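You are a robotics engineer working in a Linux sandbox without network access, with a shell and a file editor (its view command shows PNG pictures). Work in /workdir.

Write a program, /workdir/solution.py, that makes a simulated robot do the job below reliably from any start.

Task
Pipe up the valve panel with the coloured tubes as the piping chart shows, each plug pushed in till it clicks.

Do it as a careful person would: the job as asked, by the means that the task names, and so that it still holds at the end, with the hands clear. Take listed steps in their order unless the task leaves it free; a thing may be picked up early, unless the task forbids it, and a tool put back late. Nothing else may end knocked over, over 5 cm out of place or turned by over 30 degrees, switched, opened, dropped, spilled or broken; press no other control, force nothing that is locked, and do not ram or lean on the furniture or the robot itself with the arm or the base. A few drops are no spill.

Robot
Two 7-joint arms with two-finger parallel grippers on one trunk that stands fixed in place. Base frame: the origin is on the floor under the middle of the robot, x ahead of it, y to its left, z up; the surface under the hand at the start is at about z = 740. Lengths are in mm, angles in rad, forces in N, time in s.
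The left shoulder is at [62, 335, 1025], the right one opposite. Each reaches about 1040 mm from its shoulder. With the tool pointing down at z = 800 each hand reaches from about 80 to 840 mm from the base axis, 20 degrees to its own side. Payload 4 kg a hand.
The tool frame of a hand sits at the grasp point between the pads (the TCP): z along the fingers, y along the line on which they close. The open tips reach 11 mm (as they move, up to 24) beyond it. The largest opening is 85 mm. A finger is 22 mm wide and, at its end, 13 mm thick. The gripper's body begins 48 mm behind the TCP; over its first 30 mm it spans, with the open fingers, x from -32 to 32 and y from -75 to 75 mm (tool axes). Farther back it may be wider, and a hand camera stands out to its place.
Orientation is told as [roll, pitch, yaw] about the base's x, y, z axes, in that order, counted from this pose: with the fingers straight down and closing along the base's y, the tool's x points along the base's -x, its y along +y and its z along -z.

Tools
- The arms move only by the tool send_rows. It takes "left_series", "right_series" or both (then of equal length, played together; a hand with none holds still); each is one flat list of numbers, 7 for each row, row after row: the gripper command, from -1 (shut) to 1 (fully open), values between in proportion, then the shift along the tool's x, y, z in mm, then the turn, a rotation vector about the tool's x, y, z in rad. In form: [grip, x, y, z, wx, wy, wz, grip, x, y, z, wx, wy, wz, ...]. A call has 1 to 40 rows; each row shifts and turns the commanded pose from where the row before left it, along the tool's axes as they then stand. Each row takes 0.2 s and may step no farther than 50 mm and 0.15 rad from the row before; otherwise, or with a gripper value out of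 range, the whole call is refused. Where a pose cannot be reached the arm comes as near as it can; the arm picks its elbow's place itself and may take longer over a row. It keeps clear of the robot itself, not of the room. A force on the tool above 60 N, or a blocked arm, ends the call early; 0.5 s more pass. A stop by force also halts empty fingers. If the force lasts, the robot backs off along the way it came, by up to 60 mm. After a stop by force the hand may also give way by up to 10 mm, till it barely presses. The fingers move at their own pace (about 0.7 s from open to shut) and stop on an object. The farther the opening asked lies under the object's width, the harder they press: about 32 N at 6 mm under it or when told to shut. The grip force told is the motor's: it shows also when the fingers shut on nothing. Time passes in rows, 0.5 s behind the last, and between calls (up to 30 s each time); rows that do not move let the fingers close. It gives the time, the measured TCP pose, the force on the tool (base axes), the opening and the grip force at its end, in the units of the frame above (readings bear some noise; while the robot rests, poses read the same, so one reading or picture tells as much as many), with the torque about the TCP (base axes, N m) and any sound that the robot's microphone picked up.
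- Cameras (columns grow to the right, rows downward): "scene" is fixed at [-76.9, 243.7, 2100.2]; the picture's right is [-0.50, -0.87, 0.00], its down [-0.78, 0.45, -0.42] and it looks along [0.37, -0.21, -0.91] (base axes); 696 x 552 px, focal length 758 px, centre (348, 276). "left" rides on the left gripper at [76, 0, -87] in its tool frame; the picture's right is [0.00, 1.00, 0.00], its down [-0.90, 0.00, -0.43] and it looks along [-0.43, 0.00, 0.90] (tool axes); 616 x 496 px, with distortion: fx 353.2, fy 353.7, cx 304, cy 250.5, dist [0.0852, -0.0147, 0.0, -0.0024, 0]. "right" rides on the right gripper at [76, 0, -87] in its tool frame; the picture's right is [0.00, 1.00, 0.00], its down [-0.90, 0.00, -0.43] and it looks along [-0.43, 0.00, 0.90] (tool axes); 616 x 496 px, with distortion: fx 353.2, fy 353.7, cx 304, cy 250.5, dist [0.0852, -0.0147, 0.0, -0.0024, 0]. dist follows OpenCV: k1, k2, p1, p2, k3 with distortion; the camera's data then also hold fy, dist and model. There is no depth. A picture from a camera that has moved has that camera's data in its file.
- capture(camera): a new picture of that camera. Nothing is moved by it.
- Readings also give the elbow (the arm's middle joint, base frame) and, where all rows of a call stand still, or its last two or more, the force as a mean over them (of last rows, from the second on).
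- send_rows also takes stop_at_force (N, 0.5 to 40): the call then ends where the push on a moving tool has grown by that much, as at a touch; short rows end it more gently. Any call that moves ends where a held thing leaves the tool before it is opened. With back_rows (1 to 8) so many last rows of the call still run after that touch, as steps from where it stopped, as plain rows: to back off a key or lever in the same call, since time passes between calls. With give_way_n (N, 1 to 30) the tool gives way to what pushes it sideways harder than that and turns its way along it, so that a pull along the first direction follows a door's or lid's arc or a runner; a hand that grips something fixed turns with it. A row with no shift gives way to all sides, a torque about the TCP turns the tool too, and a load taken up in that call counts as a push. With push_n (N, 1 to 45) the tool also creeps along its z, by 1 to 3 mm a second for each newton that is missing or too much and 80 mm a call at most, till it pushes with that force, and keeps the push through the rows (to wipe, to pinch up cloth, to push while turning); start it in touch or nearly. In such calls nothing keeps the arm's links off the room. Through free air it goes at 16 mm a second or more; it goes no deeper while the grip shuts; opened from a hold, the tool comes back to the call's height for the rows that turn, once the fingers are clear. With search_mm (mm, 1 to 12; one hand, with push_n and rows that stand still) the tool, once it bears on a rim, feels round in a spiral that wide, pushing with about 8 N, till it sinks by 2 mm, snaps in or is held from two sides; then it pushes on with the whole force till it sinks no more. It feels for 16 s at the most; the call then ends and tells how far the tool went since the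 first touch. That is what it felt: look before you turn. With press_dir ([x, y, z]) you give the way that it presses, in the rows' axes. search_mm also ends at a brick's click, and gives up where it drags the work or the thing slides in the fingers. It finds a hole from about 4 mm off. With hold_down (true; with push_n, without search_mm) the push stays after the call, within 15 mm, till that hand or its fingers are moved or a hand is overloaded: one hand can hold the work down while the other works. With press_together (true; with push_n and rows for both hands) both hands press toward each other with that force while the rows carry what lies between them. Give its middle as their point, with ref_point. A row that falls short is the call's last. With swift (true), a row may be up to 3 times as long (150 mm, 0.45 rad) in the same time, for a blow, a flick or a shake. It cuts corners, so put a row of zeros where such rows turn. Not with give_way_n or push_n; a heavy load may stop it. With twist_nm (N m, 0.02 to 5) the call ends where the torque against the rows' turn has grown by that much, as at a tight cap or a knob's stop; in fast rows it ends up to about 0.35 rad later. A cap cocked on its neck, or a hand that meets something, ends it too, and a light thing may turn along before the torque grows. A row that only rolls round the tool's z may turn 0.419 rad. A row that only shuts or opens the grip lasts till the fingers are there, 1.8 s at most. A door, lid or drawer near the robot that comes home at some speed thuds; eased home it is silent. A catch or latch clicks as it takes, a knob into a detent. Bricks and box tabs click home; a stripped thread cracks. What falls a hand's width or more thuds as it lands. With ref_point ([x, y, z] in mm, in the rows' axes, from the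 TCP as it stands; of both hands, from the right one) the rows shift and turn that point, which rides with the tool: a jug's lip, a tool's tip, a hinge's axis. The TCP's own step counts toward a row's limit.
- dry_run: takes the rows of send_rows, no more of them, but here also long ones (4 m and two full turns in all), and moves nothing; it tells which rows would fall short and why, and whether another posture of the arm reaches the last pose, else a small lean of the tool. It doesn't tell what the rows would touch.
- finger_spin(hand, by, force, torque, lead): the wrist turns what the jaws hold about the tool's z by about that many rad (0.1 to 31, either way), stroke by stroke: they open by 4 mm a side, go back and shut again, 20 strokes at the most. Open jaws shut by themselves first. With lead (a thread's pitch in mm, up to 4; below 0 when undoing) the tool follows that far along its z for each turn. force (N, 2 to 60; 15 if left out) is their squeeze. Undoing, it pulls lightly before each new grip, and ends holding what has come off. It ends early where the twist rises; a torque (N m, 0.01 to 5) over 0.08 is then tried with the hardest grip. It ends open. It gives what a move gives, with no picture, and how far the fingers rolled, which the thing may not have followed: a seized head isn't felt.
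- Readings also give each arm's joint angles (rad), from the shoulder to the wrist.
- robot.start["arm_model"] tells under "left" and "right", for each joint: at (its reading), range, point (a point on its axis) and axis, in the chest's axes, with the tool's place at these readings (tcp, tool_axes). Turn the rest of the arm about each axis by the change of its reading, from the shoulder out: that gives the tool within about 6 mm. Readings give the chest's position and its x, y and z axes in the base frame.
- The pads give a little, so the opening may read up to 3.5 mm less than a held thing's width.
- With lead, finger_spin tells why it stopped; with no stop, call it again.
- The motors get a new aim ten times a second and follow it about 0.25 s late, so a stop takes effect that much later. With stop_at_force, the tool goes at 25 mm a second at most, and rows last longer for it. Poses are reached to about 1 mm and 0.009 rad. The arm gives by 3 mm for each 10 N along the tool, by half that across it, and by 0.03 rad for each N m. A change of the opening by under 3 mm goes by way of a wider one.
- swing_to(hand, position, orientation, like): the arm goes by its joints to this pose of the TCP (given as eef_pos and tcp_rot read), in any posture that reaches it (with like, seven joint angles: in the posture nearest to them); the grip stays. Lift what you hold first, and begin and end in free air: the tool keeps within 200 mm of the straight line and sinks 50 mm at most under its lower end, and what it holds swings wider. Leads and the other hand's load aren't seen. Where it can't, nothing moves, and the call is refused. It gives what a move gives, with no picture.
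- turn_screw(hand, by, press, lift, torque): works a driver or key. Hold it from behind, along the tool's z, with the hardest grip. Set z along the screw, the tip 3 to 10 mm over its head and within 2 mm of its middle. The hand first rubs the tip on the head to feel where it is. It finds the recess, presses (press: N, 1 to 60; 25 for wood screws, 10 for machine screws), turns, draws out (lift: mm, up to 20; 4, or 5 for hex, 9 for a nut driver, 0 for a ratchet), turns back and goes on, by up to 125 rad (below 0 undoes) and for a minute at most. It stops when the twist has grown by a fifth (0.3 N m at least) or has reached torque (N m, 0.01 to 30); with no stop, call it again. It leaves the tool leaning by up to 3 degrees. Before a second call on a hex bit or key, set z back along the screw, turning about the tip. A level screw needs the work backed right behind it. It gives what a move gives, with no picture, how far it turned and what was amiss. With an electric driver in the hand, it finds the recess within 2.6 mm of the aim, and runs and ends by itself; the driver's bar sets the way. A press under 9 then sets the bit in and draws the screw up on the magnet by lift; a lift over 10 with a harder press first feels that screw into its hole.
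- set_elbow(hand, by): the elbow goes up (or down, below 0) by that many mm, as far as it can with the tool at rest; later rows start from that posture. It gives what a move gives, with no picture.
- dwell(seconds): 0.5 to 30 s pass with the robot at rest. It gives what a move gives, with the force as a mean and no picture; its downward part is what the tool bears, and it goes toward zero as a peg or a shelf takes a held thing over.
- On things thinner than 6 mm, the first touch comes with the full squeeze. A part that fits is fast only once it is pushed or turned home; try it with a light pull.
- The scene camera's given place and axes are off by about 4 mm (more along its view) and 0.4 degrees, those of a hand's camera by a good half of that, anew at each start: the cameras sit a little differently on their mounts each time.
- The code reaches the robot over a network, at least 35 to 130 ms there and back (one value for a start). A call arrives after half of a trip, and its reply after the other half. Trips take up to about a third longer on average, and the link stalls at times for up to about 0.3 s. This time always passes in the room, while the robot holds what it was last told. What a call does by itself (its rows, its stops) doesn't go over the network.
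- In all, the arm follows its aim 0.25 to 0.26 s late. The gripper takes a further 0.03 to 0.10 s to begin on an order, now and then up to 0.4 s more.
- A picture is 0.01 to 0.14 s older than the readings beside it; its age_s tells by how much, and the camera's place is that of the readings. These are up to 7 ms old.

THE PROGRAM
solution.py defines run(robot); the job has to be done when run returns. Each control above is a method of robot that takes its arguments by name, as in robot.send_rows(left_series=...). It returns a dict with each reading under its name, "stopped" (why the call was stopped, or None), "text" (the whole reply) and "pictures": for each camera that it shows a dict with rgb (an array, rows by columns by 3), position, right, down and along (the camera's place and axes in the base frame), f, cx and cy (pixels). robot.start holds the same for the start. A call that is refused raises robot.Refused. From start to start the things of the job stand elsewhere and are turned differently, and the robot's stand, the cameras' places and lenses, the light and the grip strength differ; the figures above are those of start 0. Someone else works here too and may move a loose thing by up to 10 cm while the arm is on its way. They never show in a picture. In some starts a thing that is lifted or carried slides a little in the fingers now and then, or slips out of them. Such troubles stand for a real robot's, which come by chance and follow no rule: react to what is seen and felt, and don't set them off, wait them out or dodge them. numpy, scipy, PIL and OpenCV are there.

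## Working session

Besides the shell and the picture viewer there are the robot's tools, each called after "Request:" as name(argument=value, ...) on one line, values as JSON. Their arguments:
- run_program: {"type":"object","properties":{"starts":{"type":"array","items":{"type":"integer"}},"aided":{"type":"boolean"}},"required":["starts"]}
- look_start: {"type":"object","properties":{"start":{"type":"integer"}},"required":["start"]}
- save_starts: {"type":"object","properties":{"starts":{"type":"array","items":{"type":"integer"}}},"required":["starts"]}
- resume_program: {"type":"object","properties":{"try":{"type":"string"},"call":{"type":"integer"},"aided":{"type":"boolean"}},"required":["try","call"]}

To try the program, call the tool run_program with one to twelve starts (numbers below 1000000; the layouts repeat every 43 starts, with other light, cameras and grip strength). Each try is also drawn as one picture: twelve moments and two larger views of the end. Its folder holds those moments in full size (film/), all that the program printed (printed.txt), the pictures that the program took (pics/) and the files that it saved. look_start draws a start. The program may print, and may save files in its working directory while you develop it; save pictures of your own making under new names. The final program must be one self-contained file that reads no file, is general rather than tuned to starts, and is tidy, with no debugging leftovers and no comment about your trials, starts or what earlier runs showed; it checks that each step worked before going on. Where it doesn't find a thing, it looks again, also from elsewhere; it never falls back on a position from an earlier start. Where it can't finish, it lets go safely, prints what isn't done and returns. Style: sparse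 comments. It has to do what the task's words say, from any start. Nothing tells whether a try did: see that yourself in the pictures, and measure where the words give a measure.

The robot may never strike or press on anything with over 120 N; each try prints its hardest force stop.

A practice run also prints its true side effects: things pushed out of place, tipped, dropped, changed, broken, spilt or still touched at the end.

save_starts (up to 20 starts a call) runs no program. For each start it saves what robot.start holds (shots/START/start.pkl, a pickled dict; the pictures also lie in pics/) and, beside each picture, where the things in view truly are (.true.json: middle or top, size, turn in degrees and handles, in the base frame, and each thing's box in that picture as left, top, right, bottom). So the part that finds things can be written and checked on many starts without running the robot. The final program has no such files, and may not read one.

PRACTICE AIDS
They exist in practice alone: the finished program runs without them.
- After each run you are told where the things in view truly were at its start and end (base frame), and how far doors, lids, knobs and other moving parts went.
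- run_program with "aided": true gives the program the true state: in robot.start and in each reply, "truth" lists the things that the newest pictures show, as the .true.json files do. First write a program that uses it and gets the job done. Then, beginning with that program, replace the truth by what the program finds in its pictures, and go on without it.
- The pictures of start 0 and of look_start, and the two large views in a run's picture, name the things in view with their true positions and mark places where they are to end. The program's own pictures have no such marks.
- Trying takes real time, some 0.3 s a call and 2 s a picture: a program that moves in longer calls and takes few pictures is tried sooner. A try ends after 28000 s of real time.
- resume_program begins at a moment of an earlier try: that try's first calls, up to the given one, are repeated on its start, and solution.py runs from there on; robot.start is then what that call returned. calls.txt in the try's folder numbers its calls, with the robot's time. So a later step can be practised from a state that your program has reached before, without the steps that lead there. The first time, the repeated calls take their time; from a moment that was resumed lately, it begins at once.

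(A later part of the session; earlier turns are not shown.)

```bash
cd /workdir; cat dev/job.py
```

```text
# Tool frame, in a slanted grip: the pin's direction, the way square to it toward the wrist, and the plug's middle.
PIN = np.array([np.sin(SLANT), 0.0, np.cos(SLANT)])
BEHIND = np.array([np.cos(SLANT), 0.0, -np.sin(SLANT)])
TABLE_GRIP = np.array([1.3, 0.0, 27.2])
AIR_GRIP = np.array([4.8, 0.0, 25.4])
CAMERA = np.array([76.0, 0.0, -87.0])
OPEN = 24.0
# The gripper's outline as (half width, half thickness, z), with the fingers at OPEN.
GRIPPER = ((26, 11, 24), (28, 12, -5), (45, 13, -28), (53, 15, -45), (67, 15, -70), (36, 34, -60), (40, 40, -130), (50, 50, -200))
PARK = {'left': (np.array([480.0, 330.0, 1080.0]), leaning(np.radians(-80), SLANT)),
        'right': (np.array([500.0, -420.0, 1080.0]), leaning(np.radians(-20), np.radians(25)))}
POSTURE = {'left': [-0.5, 0.4, 0, 1.8, -0.8, 1.3, -1.0], 'right': [0.3, 0.3, 0, 1.6, 0.3, 1.1, 1.9]}
# Where each hand views the panel from: (ahead, left, height), (yaw, tilt).
SURVEY = {'left': [((10, 20, 130), (-270, -35)), ((-10, 60, 170), (-180, -25)), ((30, 110, 150), (-80, 30))],
          'right': [((20, -30, 200), (-90, -15)), ((-10, -30, 130), (-170, -35)), ((20, 0, 230), (-10, 0)), ((-20, 0, 115), (-10, 35))]}
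# The valves from the left, and the piping chart's rows for ports 1 to 6.
VALVES = ['CUP L', 'CUP R', 'NEST', 'BLOW', 'LOCK', 'UNLOCK']
CHART = [('yellow', 'CUP R'), ('yellow', 'CUP L'), ('blue', 'BLOW'), ('blue', 'NEST'), ('red', 'LOCK'), ('red', 'UNLOCK')]
# How much farther a hand may lean to right its plug before its camera comes too low.
ASKEW = {'left': 0.2, 'right': 0.25}
LEFT_SHOULDER = np.array([62.0, 335.0])
ATTEMPTS = 12


class Setback(Exception):
    pass


def holding(middle, axes, grip):
    """The tool pose at which a plug gripped at grip (tool frame) has its middle at middle."""
    return middle - axes @ grip, axes


def beside(middle, axes, behind, above=0, aside=0):
    """The tool pose that stops short of taking a hanging plug by these distances."""
    return holding(middle + axes @ (behind * BEHIND - above * PIN - [0, aside, 0]), axes, AIR_GRIP)


def raised(pose, height):
    return np.r_[pose[0][:2], max(pose[0][2], TABLE_Z + height)], pose[1]


def strain(middle, yaw):
    """How awkward a lying plug is for the left arm, with the wrist far out or in line with the forearm."""
    outward, pin = middle[:2] - LEFT_SHOULDER, heading(yaw)[:2]
    return max(0, np.linalg.norm(outward - 280 * pin) - 600) / 400 + 0.1 * (unit(outward) @ pin > 0.95)


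def tube_clearance(axes, axis):
    """How far a hand that takes a leaning plug keeps its fingers and palm from the tube rising behind it."""
    x, y, z = (AIR_GRIP + (np.outer(np.arange(0, 120, 3), unit(UP + 0.2 * axis)) - 36 * axis) @ axes).T
    return min(np.max([-13 - x, 20 - abs(y), z - 26], 0).min(), np.maximum(-34 - x, z + 46).min() + 8)


def finger_mask(pose, middle):
    """A test for rays that meet a finger of the hand at pose before they get to middle."""
    def hidden(eye, rays):
        origin, d = (eye - pose[0]) @ pose[1], rays @ pose[1] + 1e-9
        hit = np.zeros(len(rays), bool)
        for side in (-1, 1):
            a, b = (([-11.5, 6.5 * side, -60] - origin) / d, ([11.5, 22 * side, 24.5] - origin) / d)
            enter, leave = np.minimum(a, b).max(1), np.maximum(a, b).min(1)
            hit |= (enter < leave) & (enter < rays @ (middle - eye) + 3)
        return hit
    return hidden


class Job:
    def __init__(self, robot):
        self.robot = robot
        self.arms = Arms(robot)
        self.mount = {hand: np.zeros(6) for hand in OTHER}
        self.white = {hand: np.ones(3) for hand in OTHER}
        self.grip = {}
        self.pin = {}
        self.attempted = []
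        self.pulled = 0
        self.plugs = np.full((2, 6), None)

    def view(self, hand, tag=''):
        return View(cap(self.arms, hand, tag, mount=self.mount[hand], white=self.white[hand], ports=getattr(self, 'ports', None), grip=dict(self.grip))['pictures'][hand], self.mount[hand], self.white[hand])  #D
        return View(self.robot.capture(camera=hand)['pictures'][hand], self.mount[hand], self.white[hand])

    def spot(self, ahead, left, height):
        """A point measured from the middle of the front row of ports, at the table."""
        middle = self.ports[0].mean(0)
        return np.r_[middle[:2], TABLE_Z + height] + ahead * heading(self.yaw) + left * heading(self.yaw + np.pi / 2)

    def located(self, points):
        """The inverse of spot: ahead, left and height of the points."""
        return ((points - self.spot(0, 0, 0)) @ rotation(UP * self.yaw)).T

    def facing(self, yaw, tilt=45):
        return leaning(self.yaw + np.radians(yaw), np.radians(tilt))

    def holds(self, hand):
        return hand in self.grip and 10.5 < self.arms.opening(hand) < 17

    def check_grips(self):
        for hand in self.grip:
            if not self.holds(hand):
                raise Setback(f'the {hand} hand has no plug')

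    def move(self, step=36.0, **paths):
        arrived = self.arms.move(step, **paths)
        self.check_grips()
        if not arrived:
            raise Setback('a move did not get there')

    def travel(self, hand, goal, ways=(), step=36.0):
        """Go to goal by the first way that is in reach, else by the joints; either way the wrist ends unflipped."""
        arms = self.arms
        for way in [*ways, []]:
            if arms.can_reach(**{hand: way + [goal]}):
                arms.move(step, **{hand: way + [goal]})
                break
        if not arms.is_at(hand, *goal) or arms.state[hand + '_joint angles'][5] < 0:
            log('SWING t%.0f' % arms.state['clock'], hand, arms.state[hand + '_joint angles'])  #D
            arms.move(step, **{hand: [raised(arms.pose(hand), 320)]})
            arms.swing(hand, *goal, POSTURE[hand])
        return arms.is_at(hand, *goal)

    def take(self, hand, grip):
        self.arms.set_gap(hand, 0)
        self.grip[hand], self.pin[hand] = grip, PIN
        self.check_grips()

    def let_go(self, hand, back=45):
        self.grip.pop(hand, None)
        self.arms.set_gap(hand, max(OPEN, self.arms.gap[hand]))
        p, axes = self.arms.pose(hand)
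        self.arms.move(18, **{hand: [(p - back * axes[:, 2], axes)]})

    def carrying(self, hand, middle, axes):
        """The pose near axes at which the hand's plug stands upright at middle."""
        return holding(middle, aligned(axes, self.pin[hand], -UP), self.grip[hand])

    def park(self, hand):
        p, axes = self.arms.pose(hand)
        outward = np.array([0, np.copysign(150, PARK[hand][0][1]), 0])
        ways = [[raised((p, axes), 290)], [raised((p, axes), 180), raised((p + outward, axes), 200), raised((p + outward, axes), 290)]]
        if self.travel(hand, PARK[hand], ways) and abs(self.arms.state[hand + '_joint angles'][2]) > 0.75:
            # The shoulder winds up over many moves.
            self.arms.swing(hand, *PARK[hand], POSTURE[hand])
            log('SWING unwind', hand, self.arms.state[hand + '_joint angles'])  #D

    def unfold(self):
        arms = self.arms
        arms.gap = dict.fromkeys(OTHER, OPEN)
        arms.move(**{hand: [raised(arms.pose(hand), 360)] for hand in OTHER})
        for hand in ('right', 'left'):
            p, axes = PARK[hand]
            if not any(arms.swing(hand, p + shift, axes, POSTURE[hand]) for shift in ([0, 0, 0], [50, 0, 50], [-40, 0, 80])):
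                raise Setback(f'the {hand} arm cannot get into its working posture')

    def look(self, p, axes):
        """A list with the left camera's view from as near this pose as its reach allows, empty if it cannot get there."""
        outward = p[:2] - LEFT_SHOULDER
        p = np.r_[LEFT_SHOULDER + outward * min(1, 635 / np.linalg.norm(outward)), p[2]]
        if not self.travel('left', (p, axes), [[raised(self.arms.pose('left'), 250)]]):
            return []
        self.arms.rest()
        return [self.view('left', 's')]

    def search_panel(self, views):
        """Add views from above until the panel is found in them, and take that as its place."""
        for x, y, yaw, tilt in ((560, 50, -90, 0), (510, 0, -180, -20), (510, 130, -180, -20), (510, -130, -180, -20), (600, 0, -180, -20)):
            views += self.look(np.array([x, y, 1080.0]), leaning(*np.radians([yaw, tilt])))
            panel = find_panel(views, self.plugs.ravel()) if len(views) > 1 else None
            if panel is not None:
                return self.place_panel(panel)
        raise Setback('the valve panel is not in sight')

    def place_panel(self, panel):
        self.panel, self.ports, self.yaw = panel, port_grid(*panel), panel[2]

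    def follow_panel(self):
        """Make sure that the panel still stands where it did, else find it anew."""
        views = self.look(self.spot(-20, 0, 340), self.facing(-180, -20))
        seen = [any(find_ring(view, port, 6) is not None for view in views) for port in self.ports[np.equal(self.plugs, None)]]
        log('FOLLOW', sum(seen), len(seen), self.plugs.ravel().tolist())  #D
        if np.mean(seen) < 0.5:
            self.search_panel(views)
            views += self.look(self.spot(-10, 60, 220), self.facing(-180, -25))
            self.place_panel(fit_panel({'left': views, 'right': []}, self.panel, self.plugs.ravel(), self.mount)[0])
            log('SOUND MOVED', self.panel)  #D

    def survey(self):
        """Find the panel and measure it, together with both cameras' mounts, from several sides."""
        views = {hand: [] for hand in OTHER}
        self.search_panel(views['left'])
        for hand, poses in SURVEY.items():
            for spot, lean in poses:
                if self.arms.move(**{hand: [(self.spot(*spot), self.facing(*lean))]}):
                    self.arms.rest()
                    views[hand].append(self.view(hand, 's'))
            self.park(hand)
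            if not views[hand]:
                raise Setback(f'the {hand} hand cannot view the panel')
        panel, self.mount = fit_panel(views, self.panel, self.plugs.ravel(), self.mount)
        self.place_panel(panel)
        self.white = {hand: white_of(views[hand], self.ports) for hand in OTHER}
        log('panel', panel, self.mount['left'] * [1, 1, 1, 57, 57, 57], self.mount['right'] * [1, 1, 1, 57, 57, 57], [len(v) for v in views.values()])  #D

    def meets_panel(self, pose, narrower=0.0):
        hull = np.array([[s * thick, t * (wide - narrower), z] for wide, thick, z in GRIPPER for s in (-1, 1) for t in (-1, 1)])
        ahead, left, height = self.located(pose[0] + hull @ pose[1].T)
        piped = left < (2.5 - min(np.flatnonzero(self.plugs[0]), default=99)) * PORT_PITCH + 45
        plate = (abs(left) < 190) & (ahead > -42) & (height < 12)
        block = (abs(left) < 174) & (ahead > -33) & (height < 49)
        return np.any(plate | block | (piped & (ahead > -14) & (height < 125)))

    def scan_table(self, sideways):
        views = [view for left in sideways for view in self.look(self.spot(-148, left, 350), self.facing(-180, 0))]
        return self.map_table(views)

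    def map_table(self, views):
        if not views:
            raise Setback('the table cannot be viewed')
        x, y, _ = self.spot(0, 0, 0)
        return TableMap(views, x - 350, x + 150, y - 450, y + 450)

    def pinned_side(self):
        """The side (1 for the left, -1 for the right) on which a tube runs in under a corner of the panel, else 0."""
        def lies(table, colour, ahead, left):
            spots = np.array([self.spot(a, b, 0) for a in ahead for b in left])
            return table.at(table.layers[colour], spots, np.zeros(len(spots)), [0], [0]).max() > 0.4

        front = self.scan_table([0])
        for side in (1, -1):
            for colour in COLOURS:
                if lies(front, colour, [-38, -36], side * np.arange(60, 184)) and not lies(front, colour, range(-50, -30), [side * 183]):
                    end = self.map_table(self.look(self.spot(-20, 150 * side, 300), self.facing(-180, -20)))
                    if lies(end, colour, range(-35, 40), side * np.arange(204, 212)):
                        return side
        return 0

    def shift_panel(self, side, back):
        """Lift one end of the panel by its front block, jog it back by so much and set it down again."""
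        arms, hand = self.arms, 'left' if side > 0 else 'right'
        block = self.spot(-7, 150 * side, 54), self.facing(-90, 0)
        self.park('left')
        arms.gap[hand] = 62
        if arms.move(**{hand: [raised(block, 200), raised(block, 90)]}) and arms.move(10, **{hand: [block]}):
            arms.set_gap(hand, 0)
            for _ in range(10):
                if arms.pose(hand)[0][2] < block[0][2] + 25 and arms.force(hand)[2] > -30:
                    arms.nudge(hand, 5 * UP, rows=3, rest=2)
            cap(arms, hand, 'x')  #D
            for _ in range(round(abs(back) / 8)):
                arms.nudge(hand, np.copysign(9, back) * heading(self.yaw), rows=3, rest=2)
            log('SOUND JOG', back, arms.force(hand), self.located(arms.pose(hand)[0]), arms.opening(hand), arms.state[hand + '_wrist_torque'])  #D
            cap(arms, hand, 'x')  #D
            for _ in range(25):
                if arms.force(hand)[2] < -3:
                    arms.nudge(hand, -3 * UP, rest=3)
            log('SOUND LOWER', arms.force(hand), self.located(arms.pose(hand)[0]))  #D
            arms.set_gap(hand, 62)
        if not any(arms.move(20, **{hand: [raised(arms.pose(hand), 200)]}) for _ in range(3)):
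            raise Setback('the hand does not come clear of the panel')
        arms.gap[hand] = OPEN
        self.park(hand)
        self.survey()

    def free_tube(self):
        """If a tube is caught under the panel, work that end backward until the tube lies clear."""
        side = self.pinned_side()
        home = self.spot(0, 150 * side, 0)
        for goal in (32, 48, 0, 32, 48):
            if not side or (goal == 0 and not self.pinned_side()):
                break
            self.shift_panel(side, goal + self.located(home)[0])

    def slant_pose(self, middle, yaw):
        return holding(np.r_[middle[:2], LYING_Z], leaning(yaw + np.pi, -SLANT), TABLE_GRIP)

    def slant_cost(self, table, middle, yaw):
        """How badly the fingers would land beside a lying plug."""
        if self.meets_panel(self.slant_pose(middle, yaw)):
            return np.inf
        across = np.arange(10.5, 26, 1.5)
        return (table.cover('anything', middle, yaw, np.arange(-17, -4, 1.5), across)
                + 2 * table.cover('plugs', middle, yaw, np.arange(-25, 5, 2), across))

    def tried(self, point):
        return sum(np.linalg.norm((point - p)[:2]) < 20 for p in self.attempted)

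    def look_closely(self, hand, poses, point, yaw):
        """Hover short of some poses on the table and map what lies around point; None if they are out of reach."""
        p, axes = poses[0]
        above = p + 70 * UP - 45 * heading(yaw)
        path = [(above + 100 * UP, axes), (above, axes)]
< truncated lines 295-494 >
...t plug in the air."""
        arms = self.arms
        yaw, usual = -80 - 10 * (attempt % 2), self.facing((0, -15, 10)[attempt % 3])
        place = np.maximum(self.spot(-110, 60, 105), [410, 50, 0]) + [0, 25 * (attempt % 2), 0]
        over = holding(place + 195 * UP - 50 * heading(self.yaw + np.radians(yaw)), self.facing(yaw, 33), self.grip['left'])
        self.hold_out(over)
        arms.gap['right'] = 85
        self.move(right=[beside(place, usual, 90, 55, 15)])
        arms.rest(1)
        middle, axis = (self.find_hanging(colour, [self.view(hand, 'h') for hand in OTHER], place, (70, 70))
                        or self.settled_plug(colour, place, (100, 100))[:2])
        place[2] += 40 * (axis[2] > -np.cos(0.85))
        for _ in range(3):
            pose = self.presenting(middle, axis, place, usual)
            if np.linalg.norm(middle - place) < 35 and angle_between(pose[1], arms.pose('left')[1]) < 0.1:
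                break
            self.move(12, left=[pose])
            middle, axis, _ = self.settled_plug(colour, place, (50, 50))
        # A view from aside and one from the front together show which way the plug leans.
        self.move(right=[beside(middle, usual, 50, 48, 60)])
        middle, axis, views = self.settled_plug(colour, middle, (45, 20))
        cost, axes = (0, usual) if axis[2] < -np.cos(0.12) else self.best_grasp(middle, axis, usual)
        if cost == np.inf and axis[2] > -np.cos(0.5):
            raise Setback('the hanging plug leans the wrong way')
        arms.gap['right'] = 44
        self.move(right=[beside(middle, axes, 50, 15)])
        arms.rest()
        middle, axis = (self.find_hanging(colour, views + [self.view('right', 'f')], middle, (12, 12))
                        or self.settled_plug(colour, middle, (40, 20))[:2])
        log('GRASP tilt', round(np.degrees(np.arccos(-axis[2]))), 'twist', round(np.degrees(angle_between(usual, axes))), 'off', round(np.degrees(np.arccos(min(1, axes @ PIN @ axis)))), 'clear', round(tube_clearance(axes, axis)), 'up', axes[2, 2])  #D
        if axes @ PIN @ axis < np.cos(0.12) and arms.can_reach(right=[beside(middle, aligned(axes, PIN, axis), 0)]):
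            axes = aligned(axes, PIN, axis)
        self.move(15, right=[beside(middle, axes, 40), beside(middle, axes, 0)])
        self.take('right', AIR_GRIP)
        if max(angle_between(usual, axes), angle_between(over[1], arms.pose('left')[1])) > 0.5:
            self.move(25, left=[over], right=[beside(place, usual, 0, 30)])

    def lay_down(self, hand):
        """Lay the hand's tube on the table in front of the panel."""
        def stroke(side, axes):
            middle = max(0, -0.7 * self.panel[1])
            return [(np.maximum(self.spot(-130, middle + left * side, height), [400, -400, 0]), axes) for left, height in ((-60, 270), (130, 60))]

        start, end = stroke(1, self.facing(-90, 10)) if hand == 'left' else stroke(-1, self.facing(-60, 10))
        if not (self.travel(hand, start, step=20) and self.arms.move(20, **{hand: [end]})):
            axes = self.arms.pose(hand)[1]
            side = np.sign(axes[1] @ PIN)
            if not self.arms.move(20, **{hand: stroke(side, axes)}):
                self.arms.move(20, **{hand: stroke(-side, axes)})
        p, axes = self.arms.pose(hand)
        self.attempted.append(p + axes @ AIR_GRIP)
        self.let_go(hand)
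        self.park(hand)

    def port_yaw(self, hand, port):
        """The yaw at which a hand works on a port; the left one turns outward only as its reach demands."""
        if hand == 'left':
            return np.interp(np.linalg.norm(port[:2] - LEFT_SHOULDER), [850, 920], [-80, -58])
        return np.clip(np.degrees(np.arctan2(port[1] + 335, port[0] - 62)) - 45, -20, 0)

    def watch_pose(self, hand, port):
        """Where a hand's camera sees the other hand's pin over this port from the side."""
        yaw, side = (-75, -25) if hand == 'left' else (self.port_yaw('right', port) + self.port_yaw('left', port) + 80, 40)
        axes = self.facing(yaw)
        return holding(port + 105 * UP - 138 * heading(self.yaw + np.radians(yaw)) + side * axes[:, 1], axes, AIR_GRIP)

    def centre(self, view, port):
        """Shift the view so that the port's ring (giving 2), or else its neighbours' (1), appear where they should."""
        for certainty, ports in ((2, [port]), (1, self.ports[np.linalg.norm(self.ports - port, axis=2) < 120])):
            shifts = [ring - p for p in ports for ring in [find_ring(view, p)] if ring is not None]
            if shifts:
                self.shifts.append(np.median(shifts, 0)[:2].round(1).tolist() + [len(ports)])  #D
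                view.eye = view.eye - np.median(shifts, 0)
                return certainty
        return 0

    def gauge(self, hand, colour, port, before):
        """Measure the plug in the hand against the port's ring with both cameras."""
        self.arms.rest()
        self.check_grips()
        p, axes = self.arms.pose(hand)
        grip, pin = self.grip[hand], self.pin[hand]
        self.shifts = []  #D
        views = [self.view(camera, 'g') for camera in (hand, OTHER[hand])]
        if sum(self.centre(view, port) for view in views) < 2:
            self.fumbled = hand
            raise Setback('the port is not where it was')
        middle, axis = p + axes @ grip, axes @ pin
        hidden = finger_mask((p, axes), middle)
        sights = [PlugSight(views[0], colour, middle, axis, 10, hidden, weights=(0.3, 0.3)),
                  PlugSight(views[1], colour, middle, axis, 10, hidden, before, weights=(1, 2))]

        def place(x):
            return middle + x[:3], axes @ rotation([0, x[3], 0]) @ pin

        found, lean, misfit = fit_plug(sights, lambda x: place(np.r_[x, 0]), np.full(3, 1.7))
        turned = min((fit_plug(sights, place, np.array([1.7, 1.7, 1.7, 0.15]), [0, 0, 0, turn]) for turn in (-0.3, 0.3)), key=lambda fit: fit[2])
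        free = np.arctan2(*(turned[1] @ axes)[::2]) - SLANT  #D
        if turned[2] < 0.8 * misfit and sights[1].match(*turned[:2])[1] > 0.4:
            found, lean, _ = turned
        tip, excess = found + PIN_TIP * lean, np.arctan2(*(lean @ axes)[::2]) - SLANT - ASKEW[hand]
        self.pin[hand] = rotation([0, -max(0, excess), 0]) @ (lean @ axes)
        self.grip[hand] = (tip - p) @ axes - PIN_TIP * self.pin[hand]
        log('gauge tip', tip - port, 'grip', self.grip[hand], 'turn', round(np.degrees(free)), self.shifts, np.array([s.match(found, lean) for s in sights]).ravel(), truly(self.arms, found))  #D
        if not -0.9 < excess < 0.25:
            self.fumbled = hand
            raise Setback('the plug sits askew in the hand')
        return np.linalg.norm((tip - port)[:2]) + 25 * np.linalg.norm(pin - self.pin[hand])

    def depth(self, hand, port):
        p, axes = self.arms.pose(hand)
        return port[2] + PIN_TIP - (p + axes @ self.grip[hand])[2]

    def press(self, hand, port):
        """Push down step by step, yielding sideways, until the plug clicks or will go no farther."""
        arms = self.arms
        snaps = arms.heard('snap')
        clicked = False
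        for _ in range(16):
            force = arms.force(hand)
            log('   tip', [0, 0, -round(float(self.depth(hand, port)), 1)])  #D
            if clicked or force[2] > 19 or (force[2] > 9 and self.depth(hand, port) < 4):
                break
            arms.nudge(hand, np.r_[0.5 * force[:2], -2.5], rest=3)
            self.check_grips()
            clicked = arms.heard('snap') > snaps
        if clicked:
            arms.nudge(hand, np.r_[0.5 * force[:2], -2.0], rest=3)
        log('INSERT', hand, ['snap'] if clicked else [])  #D
        arms.nudge(hand, 0.7 * arms.force(hand), rest=2)
        return clicked

    def insert(self, hand, colour, port, before):
        arms = self.arms
        axes = self.facing(self.port_yaw(hand, port))
        ahead = heading(lean_of(axes, hand)[0])
        for probe in (0, 0, 3, -3, 6, -6):
            self.move(20, **{hand: [self.carrying(hand, port + (PIN_TIP + 13) * UP, axes)]})
            for _ in range(3):
                error = self.gauge(hand, colour, port, before)
                self.move(**{hand: [self.carrying(hand, port + (PIN_TIP + 9) * UP, axes)]})
                if error < 2:
                    break
            arms.nudge(hand, probe * ahead - 9 * UP, rows=3, rest=3)
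            for regrip in range(3):
                if self.press(hand, port):
                    return self.let_go(hand)
                if regrip == 2 or self.depth(hand, port) < 5 or self.gauge(hand, colour, port, before) > 4 or self.depth(hand, port) < 6:
                    break
                # The fingertips have met the block before the click: grip higher.
                arms.set_gap(hand, 22)
                arms.nudge(hand, 4 * UP, rest=1)
                self.take(hand, self.grip[hand] + 4 * PIN)
            arms.nudge(hand, 25 * UP, rows=5)
            self.check_grips()
        self.fumbled = hand
        raise Setback('the plug does not click in')

    def bring(self, front, rear):
        """With a plug in each hand, bring the left one over the rear port and the right one to watch."""
        left, right = self.facing(self.port_yaw('left', rear)), self.facing(self.port_yaw('right', front))
        p, axes = self.arms.pose('right')
        high = np.r_[(p + axes @ self.grip['right'])[:2], TABLE_Z + 230]
        watch = self.watch_pose('right', rear)
        self.move(25, left=[self.carrying('left', high + rear - front, left)],
                  right=[self.carrying('right', high - 25 * heading(self.yaw), right)])
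        self.move(25, left=[self.carrying('left', rear + 184 * UP, left)], right=[raised(watch, 250)])
        self.move(25, left=[self.carrying('left', rear + 80 * UP, left)], right=[watch])

    def unplug(self, port):
        pose = holding(port + 7.5 * UP, self.facing(self.port_yaw('left', port)), TABLE_GRIP)
        outside = pose[0] - 50 * pose[1][:, 2], pose[1]
        self.park('left')
        self.arms.gap['left'] = 30
        self.move(left=[raised(outside, 290), outside])
        self.move(12, left=[pose])
        self.seated = False
        self.take('left', TABLE_GRIP)
        pops = self.arms.heard('pop')
        self.arms.nudge('left', 30 * UP, rows=8)
        self.pulled += self.arms.heard('pop') - pops
        self.seated = not self.holds('left') and self.arms.heard('pop') == pops
        self.check_grips()
        self.move(20, left=[raised(self.arms.pose('left'), 330)])

    def regroup(self, front, give_up):
        """After a setback: free the hands that have no good hold and get everything up into clear air."""
        arms = self.arms
        if self.seated and self.holds('right') and (self.fumbled or give_up):
            arms.move(20, right=[raised(arms.pose('right'), 125)])
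            arms.move(20, right=[self.carrying('right', front - 70 * heading(self.yaw) - 10 * UP, arms.pose('right')[1])])
            self.let_go('right')
        if all(map(self.holds, OTHER)):
            arms.move(25, **{hand: [raised(arms.pose(hand), 300)] for hand in OTHER})
            self.let_go(self.fumbled or 'right', 70)
        self.fumbled = None
        empty = [hand for hand in OTHER if not self.holds(hand)]
        for hand in empty:
            self.let_go(hand)
        for hand in empty:
            self.park(hand)
        for hand in filter(self.holds, OTHER):
            arms.move(20, **{hand: [raised(arms.pose(hand), 130 if self.seated else 320)]})
            if give_up or (hand == 'right' and not self.seated):
                self.lay_down(hand)

    def plug_rear(self, colour, front, rear, attempt):
        if 'left' not in self.grip:
            self.pick(colour)
        self.hand_over(colour, attempt)
        self.bring(front, rear)
        self.arms.rest()
        self.insert('left', colour, rear, self.view('right', 'b'))
        self.seated = True
        p, axes = self.arms.pose('left')
        self.move(25, left=[(p - 60 * axes[:, 2], axes)])

    def plug_front(self, colour, front):
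        self.move(25, right=[self.carrying('right', front + 90 * UP, self.facing(self.port_yaw('right', front)))])
        self.move(25, left=[self.watch_pose('left', front)])
        self.arms.rest()
        self.insert('right', colour, front, self.view('left', 'b'))
        p, axes = self.arms.pose('right')
        self.arms.move(right=[(p - 70 * axes[:, 2], axes)])
        self.view('right', 'd')  #D
        self.park('right')

    def connect(self, column):
        colour, valve = CHART[column][0], VALVES.index(CHART[column][1])
        self.seated, self.fumbled, self.attempted = False, None, []
        troubles = []
        for attempt in range(ATTEMPTS):
            try:
                self.plugs[1, valve] = colour if self.seated else None
                if not self.grip:
                    self.follow_panel()
                front, rear = self.ports[0, column], self.ports[1, valve]
                if self.seated and 'right' not in self.grip:
                    self.unplug(rear)
                if not self.seated:
                    self.plug_rear(colour, front, rear, attempt)
                self.plug_front(colour, front)
                self.plugs[0, column] = self.plugs[1, valve] = colour
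                return
            except (Setback, self.robot.Refused) as setback:
                log('SETBACK t%.0f' % self.arms.state['clock'], setback, [self.arms.opening(h) for h in OTHER])  #D
                cap(self.arms, 'scene', 'x')  #D
                print(f'{colour} tube, attempt {attempt + 1}: {setback}')
                # The same trouble twice with one hold calls for a new hold.
                self.regroup(self.ports[0, column], str(setback) in troubles or len(troubles) == 2)
                troubles = troubles + [str(setback)] if self.grip else []
                if attempt >= 5 and self.arms.state['clock'] > 2200: raise Setback('debug time limit')  #D
        self.plugs[1, valve] = colour if self.seated else None


def run(robot):
    job = Job(robot)
    try:
        job.unfold()
        job.survey()
        job.free_tube()
        for column in sorted(range(6), key=lambda k: -VALVES.index(CHART[k][1])):
            log('=== TUBE', column + 1, CHART[column][0], 't%.0f' % job.arms.state['clock'])  #D
            job.connect(column)
        job.park('left')
        job.arms.move(right=[(job.spot(-90, 0, 220), job.facing(0, 20))])  #D
        job.view('right', 'e')  #D
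    except (Setback, robot.Refused) as setback:
        print(f'stopped: {setback}')
        for hand in list(job.grip):
            job.lay_down(hand)
    missing = [str(column + 1) for column in range(6) if not job.plugs[0, column]]
    if missing:
        print(f'not done: the tubes of ports {", ".join(missing)}')
    elif job.arms.heard('pop') > job.pulled:
        print('not done: a plug was heard to pop out again')
    else:
        print('all six tubes have clicked in at both ends')
```

```bash
cd /workdir; sed -n 290,498p dev/job.py
```

```text
    def look_closely(self, hand, poses, point, yaw):
        """Hover short of some poses on the table and map what lies around point; None if they are out of reach."""
        p, axes = poses[0]
        above = p + 70 * UP - 45 * heading(yaw)
        path = [(above + 100 * UP, axes), (above, axes)]
        if not self.arms.can_visit(hand, path + poses):
            return None
        self.attempted.append(point)
        self.move(**{hand: path})
        self.arms.rest()
        return TableMap([self.view(hand, 'p')], point[0] - 70, point[0] + 70, point[1] - 70, point[1] + 70)

    def descend(self, hand, pose):
        """Bring the fingertips down until they touch the table."""
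        p, axes = pose
        self.move(**{hand: [(p + 40 * UP, axes), (p + 14 * UP, axes)]})
        for _ in range(3):
            self.arms.nudge(hand, (p[2] - 4 - self.arms.pose(hand)[0][2]) * UP, rows=6, stop_at_force=2.5)
            height = self.arms.pose(hand)[0][2] - p[2]
            log('touch', height)  #D
            if height < 3:
                break
        if height > 7:
            raise Setback('the fingers came down on something')
        self.arms.nudge(hand, UP)

    def pick_plug(self, colour, middle, yaw):
        """Grip a lying plug at a slant, leaning back over its tube; False if it is out of reach."""
        self.arms.gap['left'] = OPEN
        table = self.look_closely('left', [self.slant_pose(middle, yaw)], middle, yaw)
        if table is None:
            return False
        near = [(m, y) for m, y, _ in table.plugs(colour) if np.linalg.norm(m - middle) < 20]
        if not near:
            raise Setback('the plug is no longer where it lay')
        expected = yaw
        middle, yaw = min(near, key=lambda plug: np.linalg.norm(plug[0] - middle) + 20 * abs(wrap(plug[1] - expected)))
        if abs(wrap(yaw - expected)) > 0.5:
            self.move(left=[raised(self.arms.pose('left'), 300)])
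            return self.tried(middle) % 2 == 1 and self.slant_cost(table, middle, yaw) < 0.4 and self.pick_plug(colour, middle, yaw)
        sight = PlugSight(table.views[0], colour, middle, heading(yaw), 5)
        middle, axis, _ = fit_plug([sight], lambda x: (middle + [x[0], x[1], 0], heading(yaw + x[2])), np.array([2, 2, 0.05]))
        yaw = np.arctan2(axis[1], axis[0])
        log('close', middle, np.degrees(yaw), np.array(sight.match(middle, axis)), 'cost', self.slant_cost(table, middle, yaw), truly(self.arms, middle))  #D
        if self.meets_panel(self.slant_pose(middle, yaw), 3):
            raise Setback('the plug lies too near the panel')
        self.descend('left', self.slant_pose(middle, yaw))
        self.take('left', TABLE_GRIP)
        # Straight up at first, so that any tube lying across this one slides off.
        p, axes = self.arms.pose('left')
        path = [(p + 60 * UP, axes), (p + 170 * UP - 45 * axis, axes)]
        self.move(14, left=path if self.arms.can_reach(left=path) else path[:1])
        return True

    def pinches(self, table, colour, course=None):
        """Places to pinch a lying tube, best first, each as (point, yaw toward the near plug or along course, tool pose)."""
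        plugs = table.plugs(colour)
        options = []
        for point, yaw in table.strands(colour):
            behind = [(np.linalg.norm(m - point), pin) for m, pin, _ in plugs if (m - point) @ heading(pin) > 0.9 * np.linalg.norm(m - point)]
            distance, toward = min(behind, default=(130, np.copysign(np.pi / 2, point[1] + 150)))
            yaw += np.pi * (np.cos(yaw - (toward if course is None else course)) < 0)
            cost = (table.cover('anything', point, yaw, np.arange(-16, 10, 2), np.arange(5, 22, 1.5))
                    + abs(min(distance, 130) - 40) / 1500 + max(0, -150 - point[1]) / 3000 + 0.03 * self.tried(point))
            for tilt, roll in ((0.5, 0), (0.25, 0), (0.25, 0.2)):
                axes = rotation(heading(yaw) * -roll * np.sign(np.sin(yaw - self.yaw))) @ leaning(yaw + np.pi, -tilt)
                pose = holding(np.r_[point[:2], TABLE_Z + 0.5 + 7 * roll], axes, [-11, 0, 23.5])
                if not self.meets_panel(pose, 5):
                    options.append((cost + roll / 10, point, yaw, pose))
                    break
        return [option[1:] for option in sorted(options, key=lambda option: option[0])]

    def clear_shift(self, table, point, yaw, pose):
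        """The shift that takes the plug ahead of a pinch to a free place that suits the left hand."""
        def cost(shift):
            if any(self.meets_panel((pose[0] + part * shift, pose[1]), 5) for part in (0.3, 0.6, 1)):
                return np.inf
            middle = point + 40 * heading(yaw) + shift
            ahead, left, _ = self.located(middle)
            return (min(self.slant_cost(table, middle + 12 * heading(self.yaw), yaw), 1) + min(self.slant_cost(table, middle, yaw), 1)
                    + table.cover('anything', middle, yaw, np.arange(-45, 26, 3), np.arange(0, 30, 2)) + strain(middle, yaw)
                    + np.linalg.norm(shift) / 2000 + (max(0, -230 - ahead) + max(0, abs(left) - 220)) / 200)

        return min((a * heading(yaw) + b * heading(yaw + np.pi / 2) for a in range(-20, 241, 20) for b in range(-120, 121, 10)), key=cost)

    def drag_clear(self, hand, colour, point, yaw, pose, shift):
        """Pinch a tube behind its plug and set that end down elsewhere; False if it is out of reach."""
        arms = self.arms
        arms.gap[hand] = 14
        close = self.look_closely(hand, [pose, (pose[0] + shift, pose[1])], point, yaw)
        if close is None:
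            return False
        near = [pinch for pinch in self.pinches(close, colour, yaw) if np.linalg.norm(pinch[0] - point) < 12 and np.cos(pinch[1] - yaw) > 0.85]
        if not near:
            raise Setback('the tube is no longer where it lay')
        self.descend(hand, near[0][2])
        arms.set_gap(hand, 0)
        log('pinch', hand, point, arms.opening(hand), 'shift', shift)  #D
        p, axes = arms.pose(hand)
        arms.move(12, **{hand: [(p + 25 * UP + 0.1 * shift, axes), (p + 25 * UP + shift, axes), (p + 4 * UP + shift, axes)]})
        arms.set_gap(hand, 14)
        p, axes = arms.pose(hand)
        self.move(25, **{hand: [(p + 50 * UP, axes), (p + 170 * UP - 45 * heading(yaw), axes)]})
        return True

    def make_room(self, colour, table):
        """Drag a tube whose plugs are hemmed in or out of the left hand's reach into the open."""
        options = self.pinches(table, colour)
        while options:
            drag = colour, *options[0], self.clear_shift(table, *options[0])
            if self.drag_clear('left', *drag):
                return
            self.park('left')
            if self.drag_clear('right', *drag):
                return self.park('right')
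            options = [option for option in options if np.linalg.norm(option[0] - options[0][0]) > 20]

    def pick(self, colour):
        """Lift a tube of this colour by one of its plugs with the left hand."""
        sideways = [0]
        for limit in (0.05, 0.12, 0.15, 0.2, 0.4):
            table = self.scan_table(sideways)
            plugs = [(self.slant_cost(table, m, yaw) + 0.03 * self.tried(m), m, yaw) for m, yaw, _ in table.plugs(colour)]
            plugs.sort(key=lambda plug: plug[0] + 0.03 * table.burden(colour, *plug[1:]) + 0.15 * strain(*plug[1:]) - 0.005 * np.sin(plug[2]))
            log('plugs', *[[round(float(c), 2), round(float(table.burden(colour, m, yaw)), 1), *np.r_[m[:2], np.degrees(yaw)].round().astype(int).tolist()] for c, m, yaw in plugs])  #D
            if any(self.pick_plug(colour, m, yaw) for cost, m, yaw in plugs if cost < limit):
                return
            if len(sideways) > 1 and limit < 0.4:
                self.make_room(colour, table)
            sideways = [130, -130]
        raise Setback(f'no {colour} tube can be picked up')

    def find_hanging(self, colour, views, around, span):
        """The middle and axis of the plug that hangs near around, or None."""
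        volume = around + np.mgrid[-span[0]:span[0]:3, -span[0]:span[0]:3, -span[1]:span[1]:3].reshape(3, -1).T
        volume = volume[(volume[:, 2] > TABLE_Z + 30) & (self.located(volume)[0] < -25)]
        score = 1
        for view in views:
            size = 4 * view.focal[0] / np.linalg.norm(around - view.eye)
            score = score * view.sample(ndimage.gaussian_filter(view.likeness(colour), size), volume)
        blob = volume[score.argmax()]
        sights = [PlugSight(view, colour, blob, np.zeros(3), 21) for view in views]
        guesses = [-UP] + [rotation(heading(angle) * tilt) @ -UP for tilt in (0.6, 1.2) for angle in np.arange(8) * np.pi / 4]
        guesses.sort(key=lambda a: sum(np.sum(sight.misfit(blob + 3.5 * a, a, 1.5) ** 2) for sight in sights))
        fits = [fit_plug(sights, lambda x: (blob + 3.5 * lean + x[:3], unit(lean + x[3:])), np.repeat([5, 0.2], 3)) for lean in guesses[:3]]
        middle, axis, _ = min(fits, key=lambda fit: fit[2])
        body, pin = np.array([sight.match(middle, axis) for sight in sights]).T
        log('hanging', middle, 'tilt', round(np.degrees(np.arccos(-axis[2]))), body, pin, truly(self.arms, middle))  #D
        unblocked = all(sight.paint.sum() < 0.5 * len(sight.paint) for sight in sights)
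        return (middle, axis) if unblocked and body.mean() > 0.55 and (pin.max() > 0.3 or body.min() > 0.7) else None

    def settled_plug(self, colour, around, span):
        """Wait until the hanging plug has stopped swinging; its middle, its axis and the views of it."""
        last, misses = None, 0
        for _ in range(16):
            self.arms.rest(0.5 if last is None else 1.1)
            self.check_grips()
            views = [self.view(hand, 'h') for hand in OTHER]
            plug = self.find_hanging(colour, views, around, span)
            misses += plug is None
            if misses > 4:
                break
            if plug and last and np.linalg.norm(plug[0] - last[0]) < 2 and plug[1] @ last[1] > np.cos(0.15):
                return (*plug, views)
            last = plug
        raise Setback('no plug hangs still under the hand')

    def best_grasp(self, middle, axis, usual):
        """How awkward it is for the right hand to take a leaning plug, and the axes at which it does that best."""
        def cost(axes):
            return angle_between(usual, axes) + max(0, 2 - tube_clearance(axes, axis)) / 15 + max(0, axes[2, 2] + 0.4)

        options = [rotation(axis * angle) @ aligned(usual, PIN, axis) for angle in np.radians(np.arange(-120, 121, 10))]
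        for axes in sorted(options, key=cost):
            ahead, left, up = axes[:, 2] @ rotation(UP * self.yaw)
            path = [beside(middle, axes, 50, 15), beside(middle, axes, 0)]
            if (-0.86 < up < -0.03 and -1.1 < np.arctan2(left, ahead) < 0.8 and angle_between(usual, axes) < 2.1
                    and min((p + axes @ CAMERA)[2] for p, _ in path) > TABLE_Z + 65
                    and not self.meets_panel(path[1]) and self.arms.can_visit('right', path)):
                return cost(axes), axes
        return np.inf, usual

    def presenting(self, middle, axis, place, usual):
        """The left hand's pose at which its hanging plug is near place and leans a way that the right can take."""
        p, axes = self.arms.pose('left')
        yaw, options = np.degrees(lean_of(axes, 'left')[0] - self.yaw), []
        for turn in range(-125, 126, 25) if axis[2] > -np.cos(0.4) else ():
            spin = rotation(UP * np.radians(turn))
            pose = place + spin @ (p - middle), spin @ axes
            if not turn or (-175 < yaw + turn < -45 and self.arms.can_reach(left=[pose])):
                options.append((min(self.best_grasp(place, spin @ axis, usual)[0], 9) + 0.4 * (turn != 0) + abs(turn) / 500, pose))
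                log('TURN tilt', round(np.degrees(np.arccos(-axis[2]))), 'az', round(np.degrees(np.arctan2(axis[1], axis[0]) - self.yaw)), 'yaw', round(yaw), turn, round(options[-1][0], 1))  #D
        return min(options, key=lambda option: option[0])[1] if options else (place + p - middle, axes)

    def hold_out(self, pose):
        p, axes = self.arms.pose('left')
        top = raised((self.spot(-150, 0.4 * (p - self.spot(0, 0, 0))[1], 0), axes), 330)[0]
        turn = max(lean_of(axes, 'left')[0], -np.pi)
        if not self.travel('left', pose, [[(top, leaning(turn, lean))] for lean in (0, -0.3, 0.3) if p[2] < TABLE_Z + 280], 22):
            self.lay_down('left')
            raise Setback('the tube cannot be held out')
        self.check_grips()

    def hand_over(self, colour, attempt):
        """The left hand lets the tube's free end hang, and the right hand takes that plug in the air."""
        arms = self.arms
        yaw, usual = -80 - 10 * (attempt % 2), self.facing((0, -15, 10)[attempt % 3])
        place = np.maximum(self.spot(-110, 60, 105), [410, 50, 0]) + [0, 25 * (attempt % 2), 0]
        over = holding(place + 195 * UP - 50 * heading(self.yaw + np.radians(yaw)), self.facing(yaw, 33), self.grip['left'])
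```

```bash
cd /workdir; cat dev/core.py dev/dbg.py; cat ev.sh lf.sh show.py build.sh
```

```text
"""Pipes up the valve panel.

For each tube, the left hand lifts one plug and the right hand takes the other as it hangs. The left plug goes into
its valve and the right one into its numbered port, each watched by both hand cameras and pushed until it clicks.
"""
import numpy as np
import cv2
from scipy import ndimage, optimize
from scipy.spatial.transform import Rotation

UP = np.array([0.0, 0.0, 1.0])
DOWNWARD = np.diag([-1.0, 1.0, -1.0])
SLANT = np.radians(45)
MID_YAW = {'left': np.radians(-205), 'right': np.radians(-120)}
OTHER = {'left': 'right', 'right': 'left'}


def unit(v):
    return np.asarray(v, float) / np.linalg.norm(v)


def wrap(angle):
    return (angle + np.pi) % (2 * np.pi) - np.pi


def rotation(vector):
    return Rotation.from_rotvec(vector).as_matrix()


def rotvec(matrix):
    return Rotation.from_matrix(matrix).as_rotvec()


def heading(angle):
    return np.array([np.cos(angle), np.sin(angle), 0.0])


def leaning(yaw, tilt):
    """Tool axes; with tilt > 0 the fingers point toward yaw and the camera is underneath."""
    return rotation(UP * yaw) @ rotation([0, -tilt, 0]) @ DOWNWARD


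def lean_of(axes, hand):
    """Yaw and tilt of tool axes, the yaw counted within the span that the hand's wrist can turn through."""
    yaw = np.arctan2(-axes[0, 1], axes[1, 1])
    return MID_YAW[hand] + wrap(yaw - MID_YAW[hand]), np.arctan2(axes[:, 2] @ heading(yaw), -axes[2, 2])


def sweep(hand, poses):
    """Key poses that lead from the first pose through the others, turning the way the wrist allows."""
    keys = []
    for (p0, axes0), (p1, axes1) in zip(poses, poses[1:]):
        a, b = np.array(lean_of(axes0, hand)), np.array(lean_of(axes1, hand))
        rolled = max(abs(axes0[2, 1]), abs(axes1[2, 1])) > 0.4
        n = 1 if rolled else int(np.ceil(max(1, abs(b - a).max() / 0.5)))
        keys += [(p0 + (p1 - p0) * i / n, leaning(*(a + (b - a) * i / n))) for i in range(1, n)] + [(p1, axes1)]
    return keys


def angle_between(axes, others):
    return np.linalg.norm(rotvec(axes.T @ others))


def aligned(axes, pin, direction):
    """The tool axes turned as little as possible so that pin (tool frame) points along direction."""
    now = axes @ pin
    hinge = np.cross(now, direction)
    return rotation(hinge / max(np.linalg.norm(hinge), 1e-9) * np.arccos(np.clip(now @ direction, -1, 1))) @ axes


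class Arms:
    def __init__(self, robot):
        self.robot = robot
        self.state = robot.start
        self.gap = {hand: self.opening(hand) for hand in OTHER}
        self.sounds = []

    def call(self, tool, **arguments):
        self.state = getattr(self.robot, tool)(**arguments)
        self.sounds += [line for line in self.state['text'].splitlines() if line.startswith('heard')]
        return self.state

    def heard(self, sound):
        """How often this sound has been heard so far."""
        return sum(line.count(sound) for line in self.sounds)

    def pose(self, hand):
        turn = Rotation.from_euler('xyz', self.state[hand + '_tcp_rot']).as_matrix()
        return np.array(self.state[hand + '_eef_pos']), turn @ DOWNWARD

    def opening(self, hand):
        return self.state[hand + '_opening']

    def force(self, hand):
        return np.array(self.state.get(hand + '_mean force', self.state[hand + '_wrist_force']))

    def row(self, hand, shift=(0, 0, 0), turn=(0, 0, 0)):
        return [float(v) for v in (min(1, self.gap[hand] / 42.5 - 1), *shift, *turn)]

    def plan(self, paths, step, turn):
        """Rows that lead one hand or both through their poses in step, easing in and out."""
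        legs = {}
        for hand, poses in paths.items():
            keys = [self.pose(hand)] + sweep(hand, [self.pose(hand)] + list(poses))
            cost = [max(np.linalg.norm(b[0] - a[0]) / step, angle_between(a[1], b[1]) / turn, 1e-3)
                    for a, b in zip(keys, keys[1:])]
            legs[hand] = keys, np.r_[0, np.cumsum(cost)]
        longest = max(marks[-1] for _, marks in legs.values())
        n = int(np.ceil(longest)) + (4 if longest > 1 else 0)
        pace = np.minimum(1, np.minimum(np.arange(n) + 0.5, n - 0.5 - np.arange(n)) / 4)
        series = {}
        for hand, (keys, marks) in legs.items():
            here, series[hand + '_series'] = keys[0], []
            for at in np.cumsum(pace) / pace.sum() * marks[-1]:
                i = min(np.searchsorted(marks, at), len(keys) - 1)
                f = (at - marks[i - 1]) / (marks[i] - marks[i - 1])
                (p0, a0), (p1, a1) = keys[i - 1], keys[i]
                p, axes = p0 + (p1 - p0) * f, a0 @ rotation(rotvec(a0.T @ a1) * f)
                series[hand + '_series'] += self.row(hand, here[1].T @ (p - here[0]), rotvec(here[1].T @ axes))
                here = p, axes
        return series

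    def can_reach(self, **paths):
        try:
            self.dry = self.robot.dry_run(**self.plan(paths, 90, 0.35))['text']  #D
            return 'every row is in reach' in self.dry  #D
            return 'every row is in reach' in self.robot.dry_run(**self.plan(paths, 90, 0.35))['text']
        except self.robot.Refused:
            self.dry = 'refused'  #D
            return False

    def can_visit(self, hand, poses):
        """Whether the hand can follow these poses and stop at each of them."""
        return all(self.can_reach(**{hand: poses[:n]}) for n in range(len(poses), 0, -1))

    def move(self, step=36.0, **paths):
        """Move if the whole way is in reach; tell whether the hands have arrived."""
        if not self.can_reach(**paths):
            return False
        series = self.plan(paths, step, min(0.125, step / 220))
        for i in range(0, max(map(len, series.values())), 280):
            if self.call('send_rows', **{name: rows[i:i + 280] for name, rows in series.items()})['stopped']:
                return False
        return all(self.is_at(hand, *poses[-1]) for hand, poses in paths.items())

    def is_at(self, hand, p, axes):
        here = self.pose(hand)
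        return np.linalg.norm(here[0] - p) < 10 and angle_between(here[1], axes) < 0.06

    def nudge(self, hand, shift, rows=1, rest=0, **options):
        step = self.pose(hand)[1].T @ np.asarray(shift, float) / rows
        return self.call('send_rows', **{hand + '_series': self.row(hand, step) * rows + self.row(hand) * rest}, **options)

    def set_gap(self, hand, gap):
        self.gap[hand] = gap
        self.call('send_rows', **{hand + '_series': self.row(hand)})

    def rest(self, seconds=0.5):
        self.call('dwell', seconds=seconds)

    def swing(self, hand, p, axes, like):
        angles = Rotation.from_matrix(axes @ DOWNWARD).as_euler('xyz')
        try:
            self.call('swing_to', hand=hand, position=p.tolist(), orientation=angles.tolist(), like=like)
        except self.robot.Refused:
            return False
        return self.is_at(hand, p, axes)


import pickle
LOG = open('log.txt', 'w')
def log(*a):
    print(*[np.round(x, 2).tolist() if isinstance(x, (np.ndarray, float)) else x for x in a], file=LOG, flush=True)
_call = Arms.call
def _logged(self, tool, **k):
    r = _call(self, tool, **k)
    self.ncall = getattr(self, 'ncall', 0) + 1
    hands = [h for h in ('left', 'right') if h + '_series' in k or k.get('hand') == h] or ['left', 'right']
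    extra = [l for l in r['text'].splitlines() if not l.startswith(('left', 'right', 'chest', 'clock'))]
    if r['stopped'] and 'as much as was asked' not in r['stopped']: log('STOP t%.0f' % r['clock'], r['stopped'][:160])
    if 'heard' in r['text'] and 'snap' not in r['text']: log('SOUND t%.0f' % r['clock'], *[l for l in extra if 'heard' in l])
    if tool == 'dwell': hands = hands[:1]
    for h in hands:
        log('  t%.1f' % r['clock'], h[0], r[h + '_eef_pos'], np.degrees(lean_of(self.pose(h)[1], h)).round().astype(int).tolist(),
            'F', r.get(h + '_mean force', r[h + '_wrist_force']), 'o', r[h + '_opening'], 'q', np.round(r[h + '_joint angles'], 1).tolist(), 'ez', round(r[h + '_elbow'][2]), *extra)
    return r
Arms.call = _logged
_reach = Arms.can_reach
def _lreach(self, **paths):
    ok = _reach(self, **paths)
    if not ok: log('NOREACH', *[x for h, p in paths.items() for x in (h, p[-1][0].round(), np.degrees(lean_of(p[-1][1], h)).round())], self.dry[:150])
    return ok
Arms.can_reach = _lreach
NPIC = [0]
def cap(A, c, tag='', **extra):
    r = A.robot.capture(camera=c); NPIC[0] += 1
    name = f'c{NPIC[0]:03d}_{c}_{tag}'
    pickle.dump(dict(r, state={k: v for k, v in A.state.items() if k not in ('pictures', 'truth')}, **extra), open(name + '.pkl', 'wb'))
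    log('pic', name); A.truth = r.get('truth', [])
    return r
def truly(A, p):
    T = [t for t in A.truth if 'plug' in t['name']]
    if not T: return ''
    t = min(T, key=lambda t: np.linalg.norm(t['centre'] - p))
    return 'TRUE %s tilt %s' % (np.round(t['centre'] - p, 1).tolist(), t.get('tilt'))
for r in "$@"; do echo "## $r"; grep -E '^(===|SETBACK|STOP|SOUND|TURN|GRASP|INSERT [a-z]* \[\]|pinch|SWING)' /workdir/runs/$r/log.txt | cut -c1-${W:-130} | sed 's/=== TUBE/T/' | awk '/^TURN/{k=$3" "$5" "$7; if(k!=last){if(o)print ""; printf "TURN tilt %s az %s yaw %s:",$3,$5,$7}; printf " %s=%s",$8,$9; last=k; o=1; next} {last=""} /^GRASP tilt [0-9] twist 0/{next} /^T /{printf "%s%s", (o?"":"| "), $0 " | "; o=1; next} {if(o)print ""; o=0; print}'; echo; done
grep -v '^pic' /workdir/runs/$1/log.txt | sed 's/ q \[[^]]*\] ez [0-9]*//' | awk -v a=$2 -v b=$3 '/^  t[0-9]/{t=substr($1,2)+0} t>=a&&t<=b' | cut -c1-${4:-170}
import pickle,sys,glob,cv2
from mont import mont
d=sys.argv[1]; ims=[]
for a in sys.argv[4:]:
    fs=sorted(glob.glob(f'runs/{d}/c{int(a):03d}_*.pkl' if a.isdigit() else f'runs/{d}/c*_{a}.pkl'))
    for f in fs:
        im=list(pickle.load(open(f,'rb'))['pictures'].values())[0]['rgb'][...,::-1].copy()
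        cv2.putText(im,f.split('/')[-1][:-4],(4,16),0,.55,(0,255,255),1); ims.append(im)
mont(ims,int(sys.argv[2]),'v/a.png',float(sys.argv[3]))
cd /workdir; cat dev/core.py dev/dbg.py dev/view.py dev/panel.py dev/plugs.py dev/job.py > solution.py; python3 -m py_compile solution.py
```

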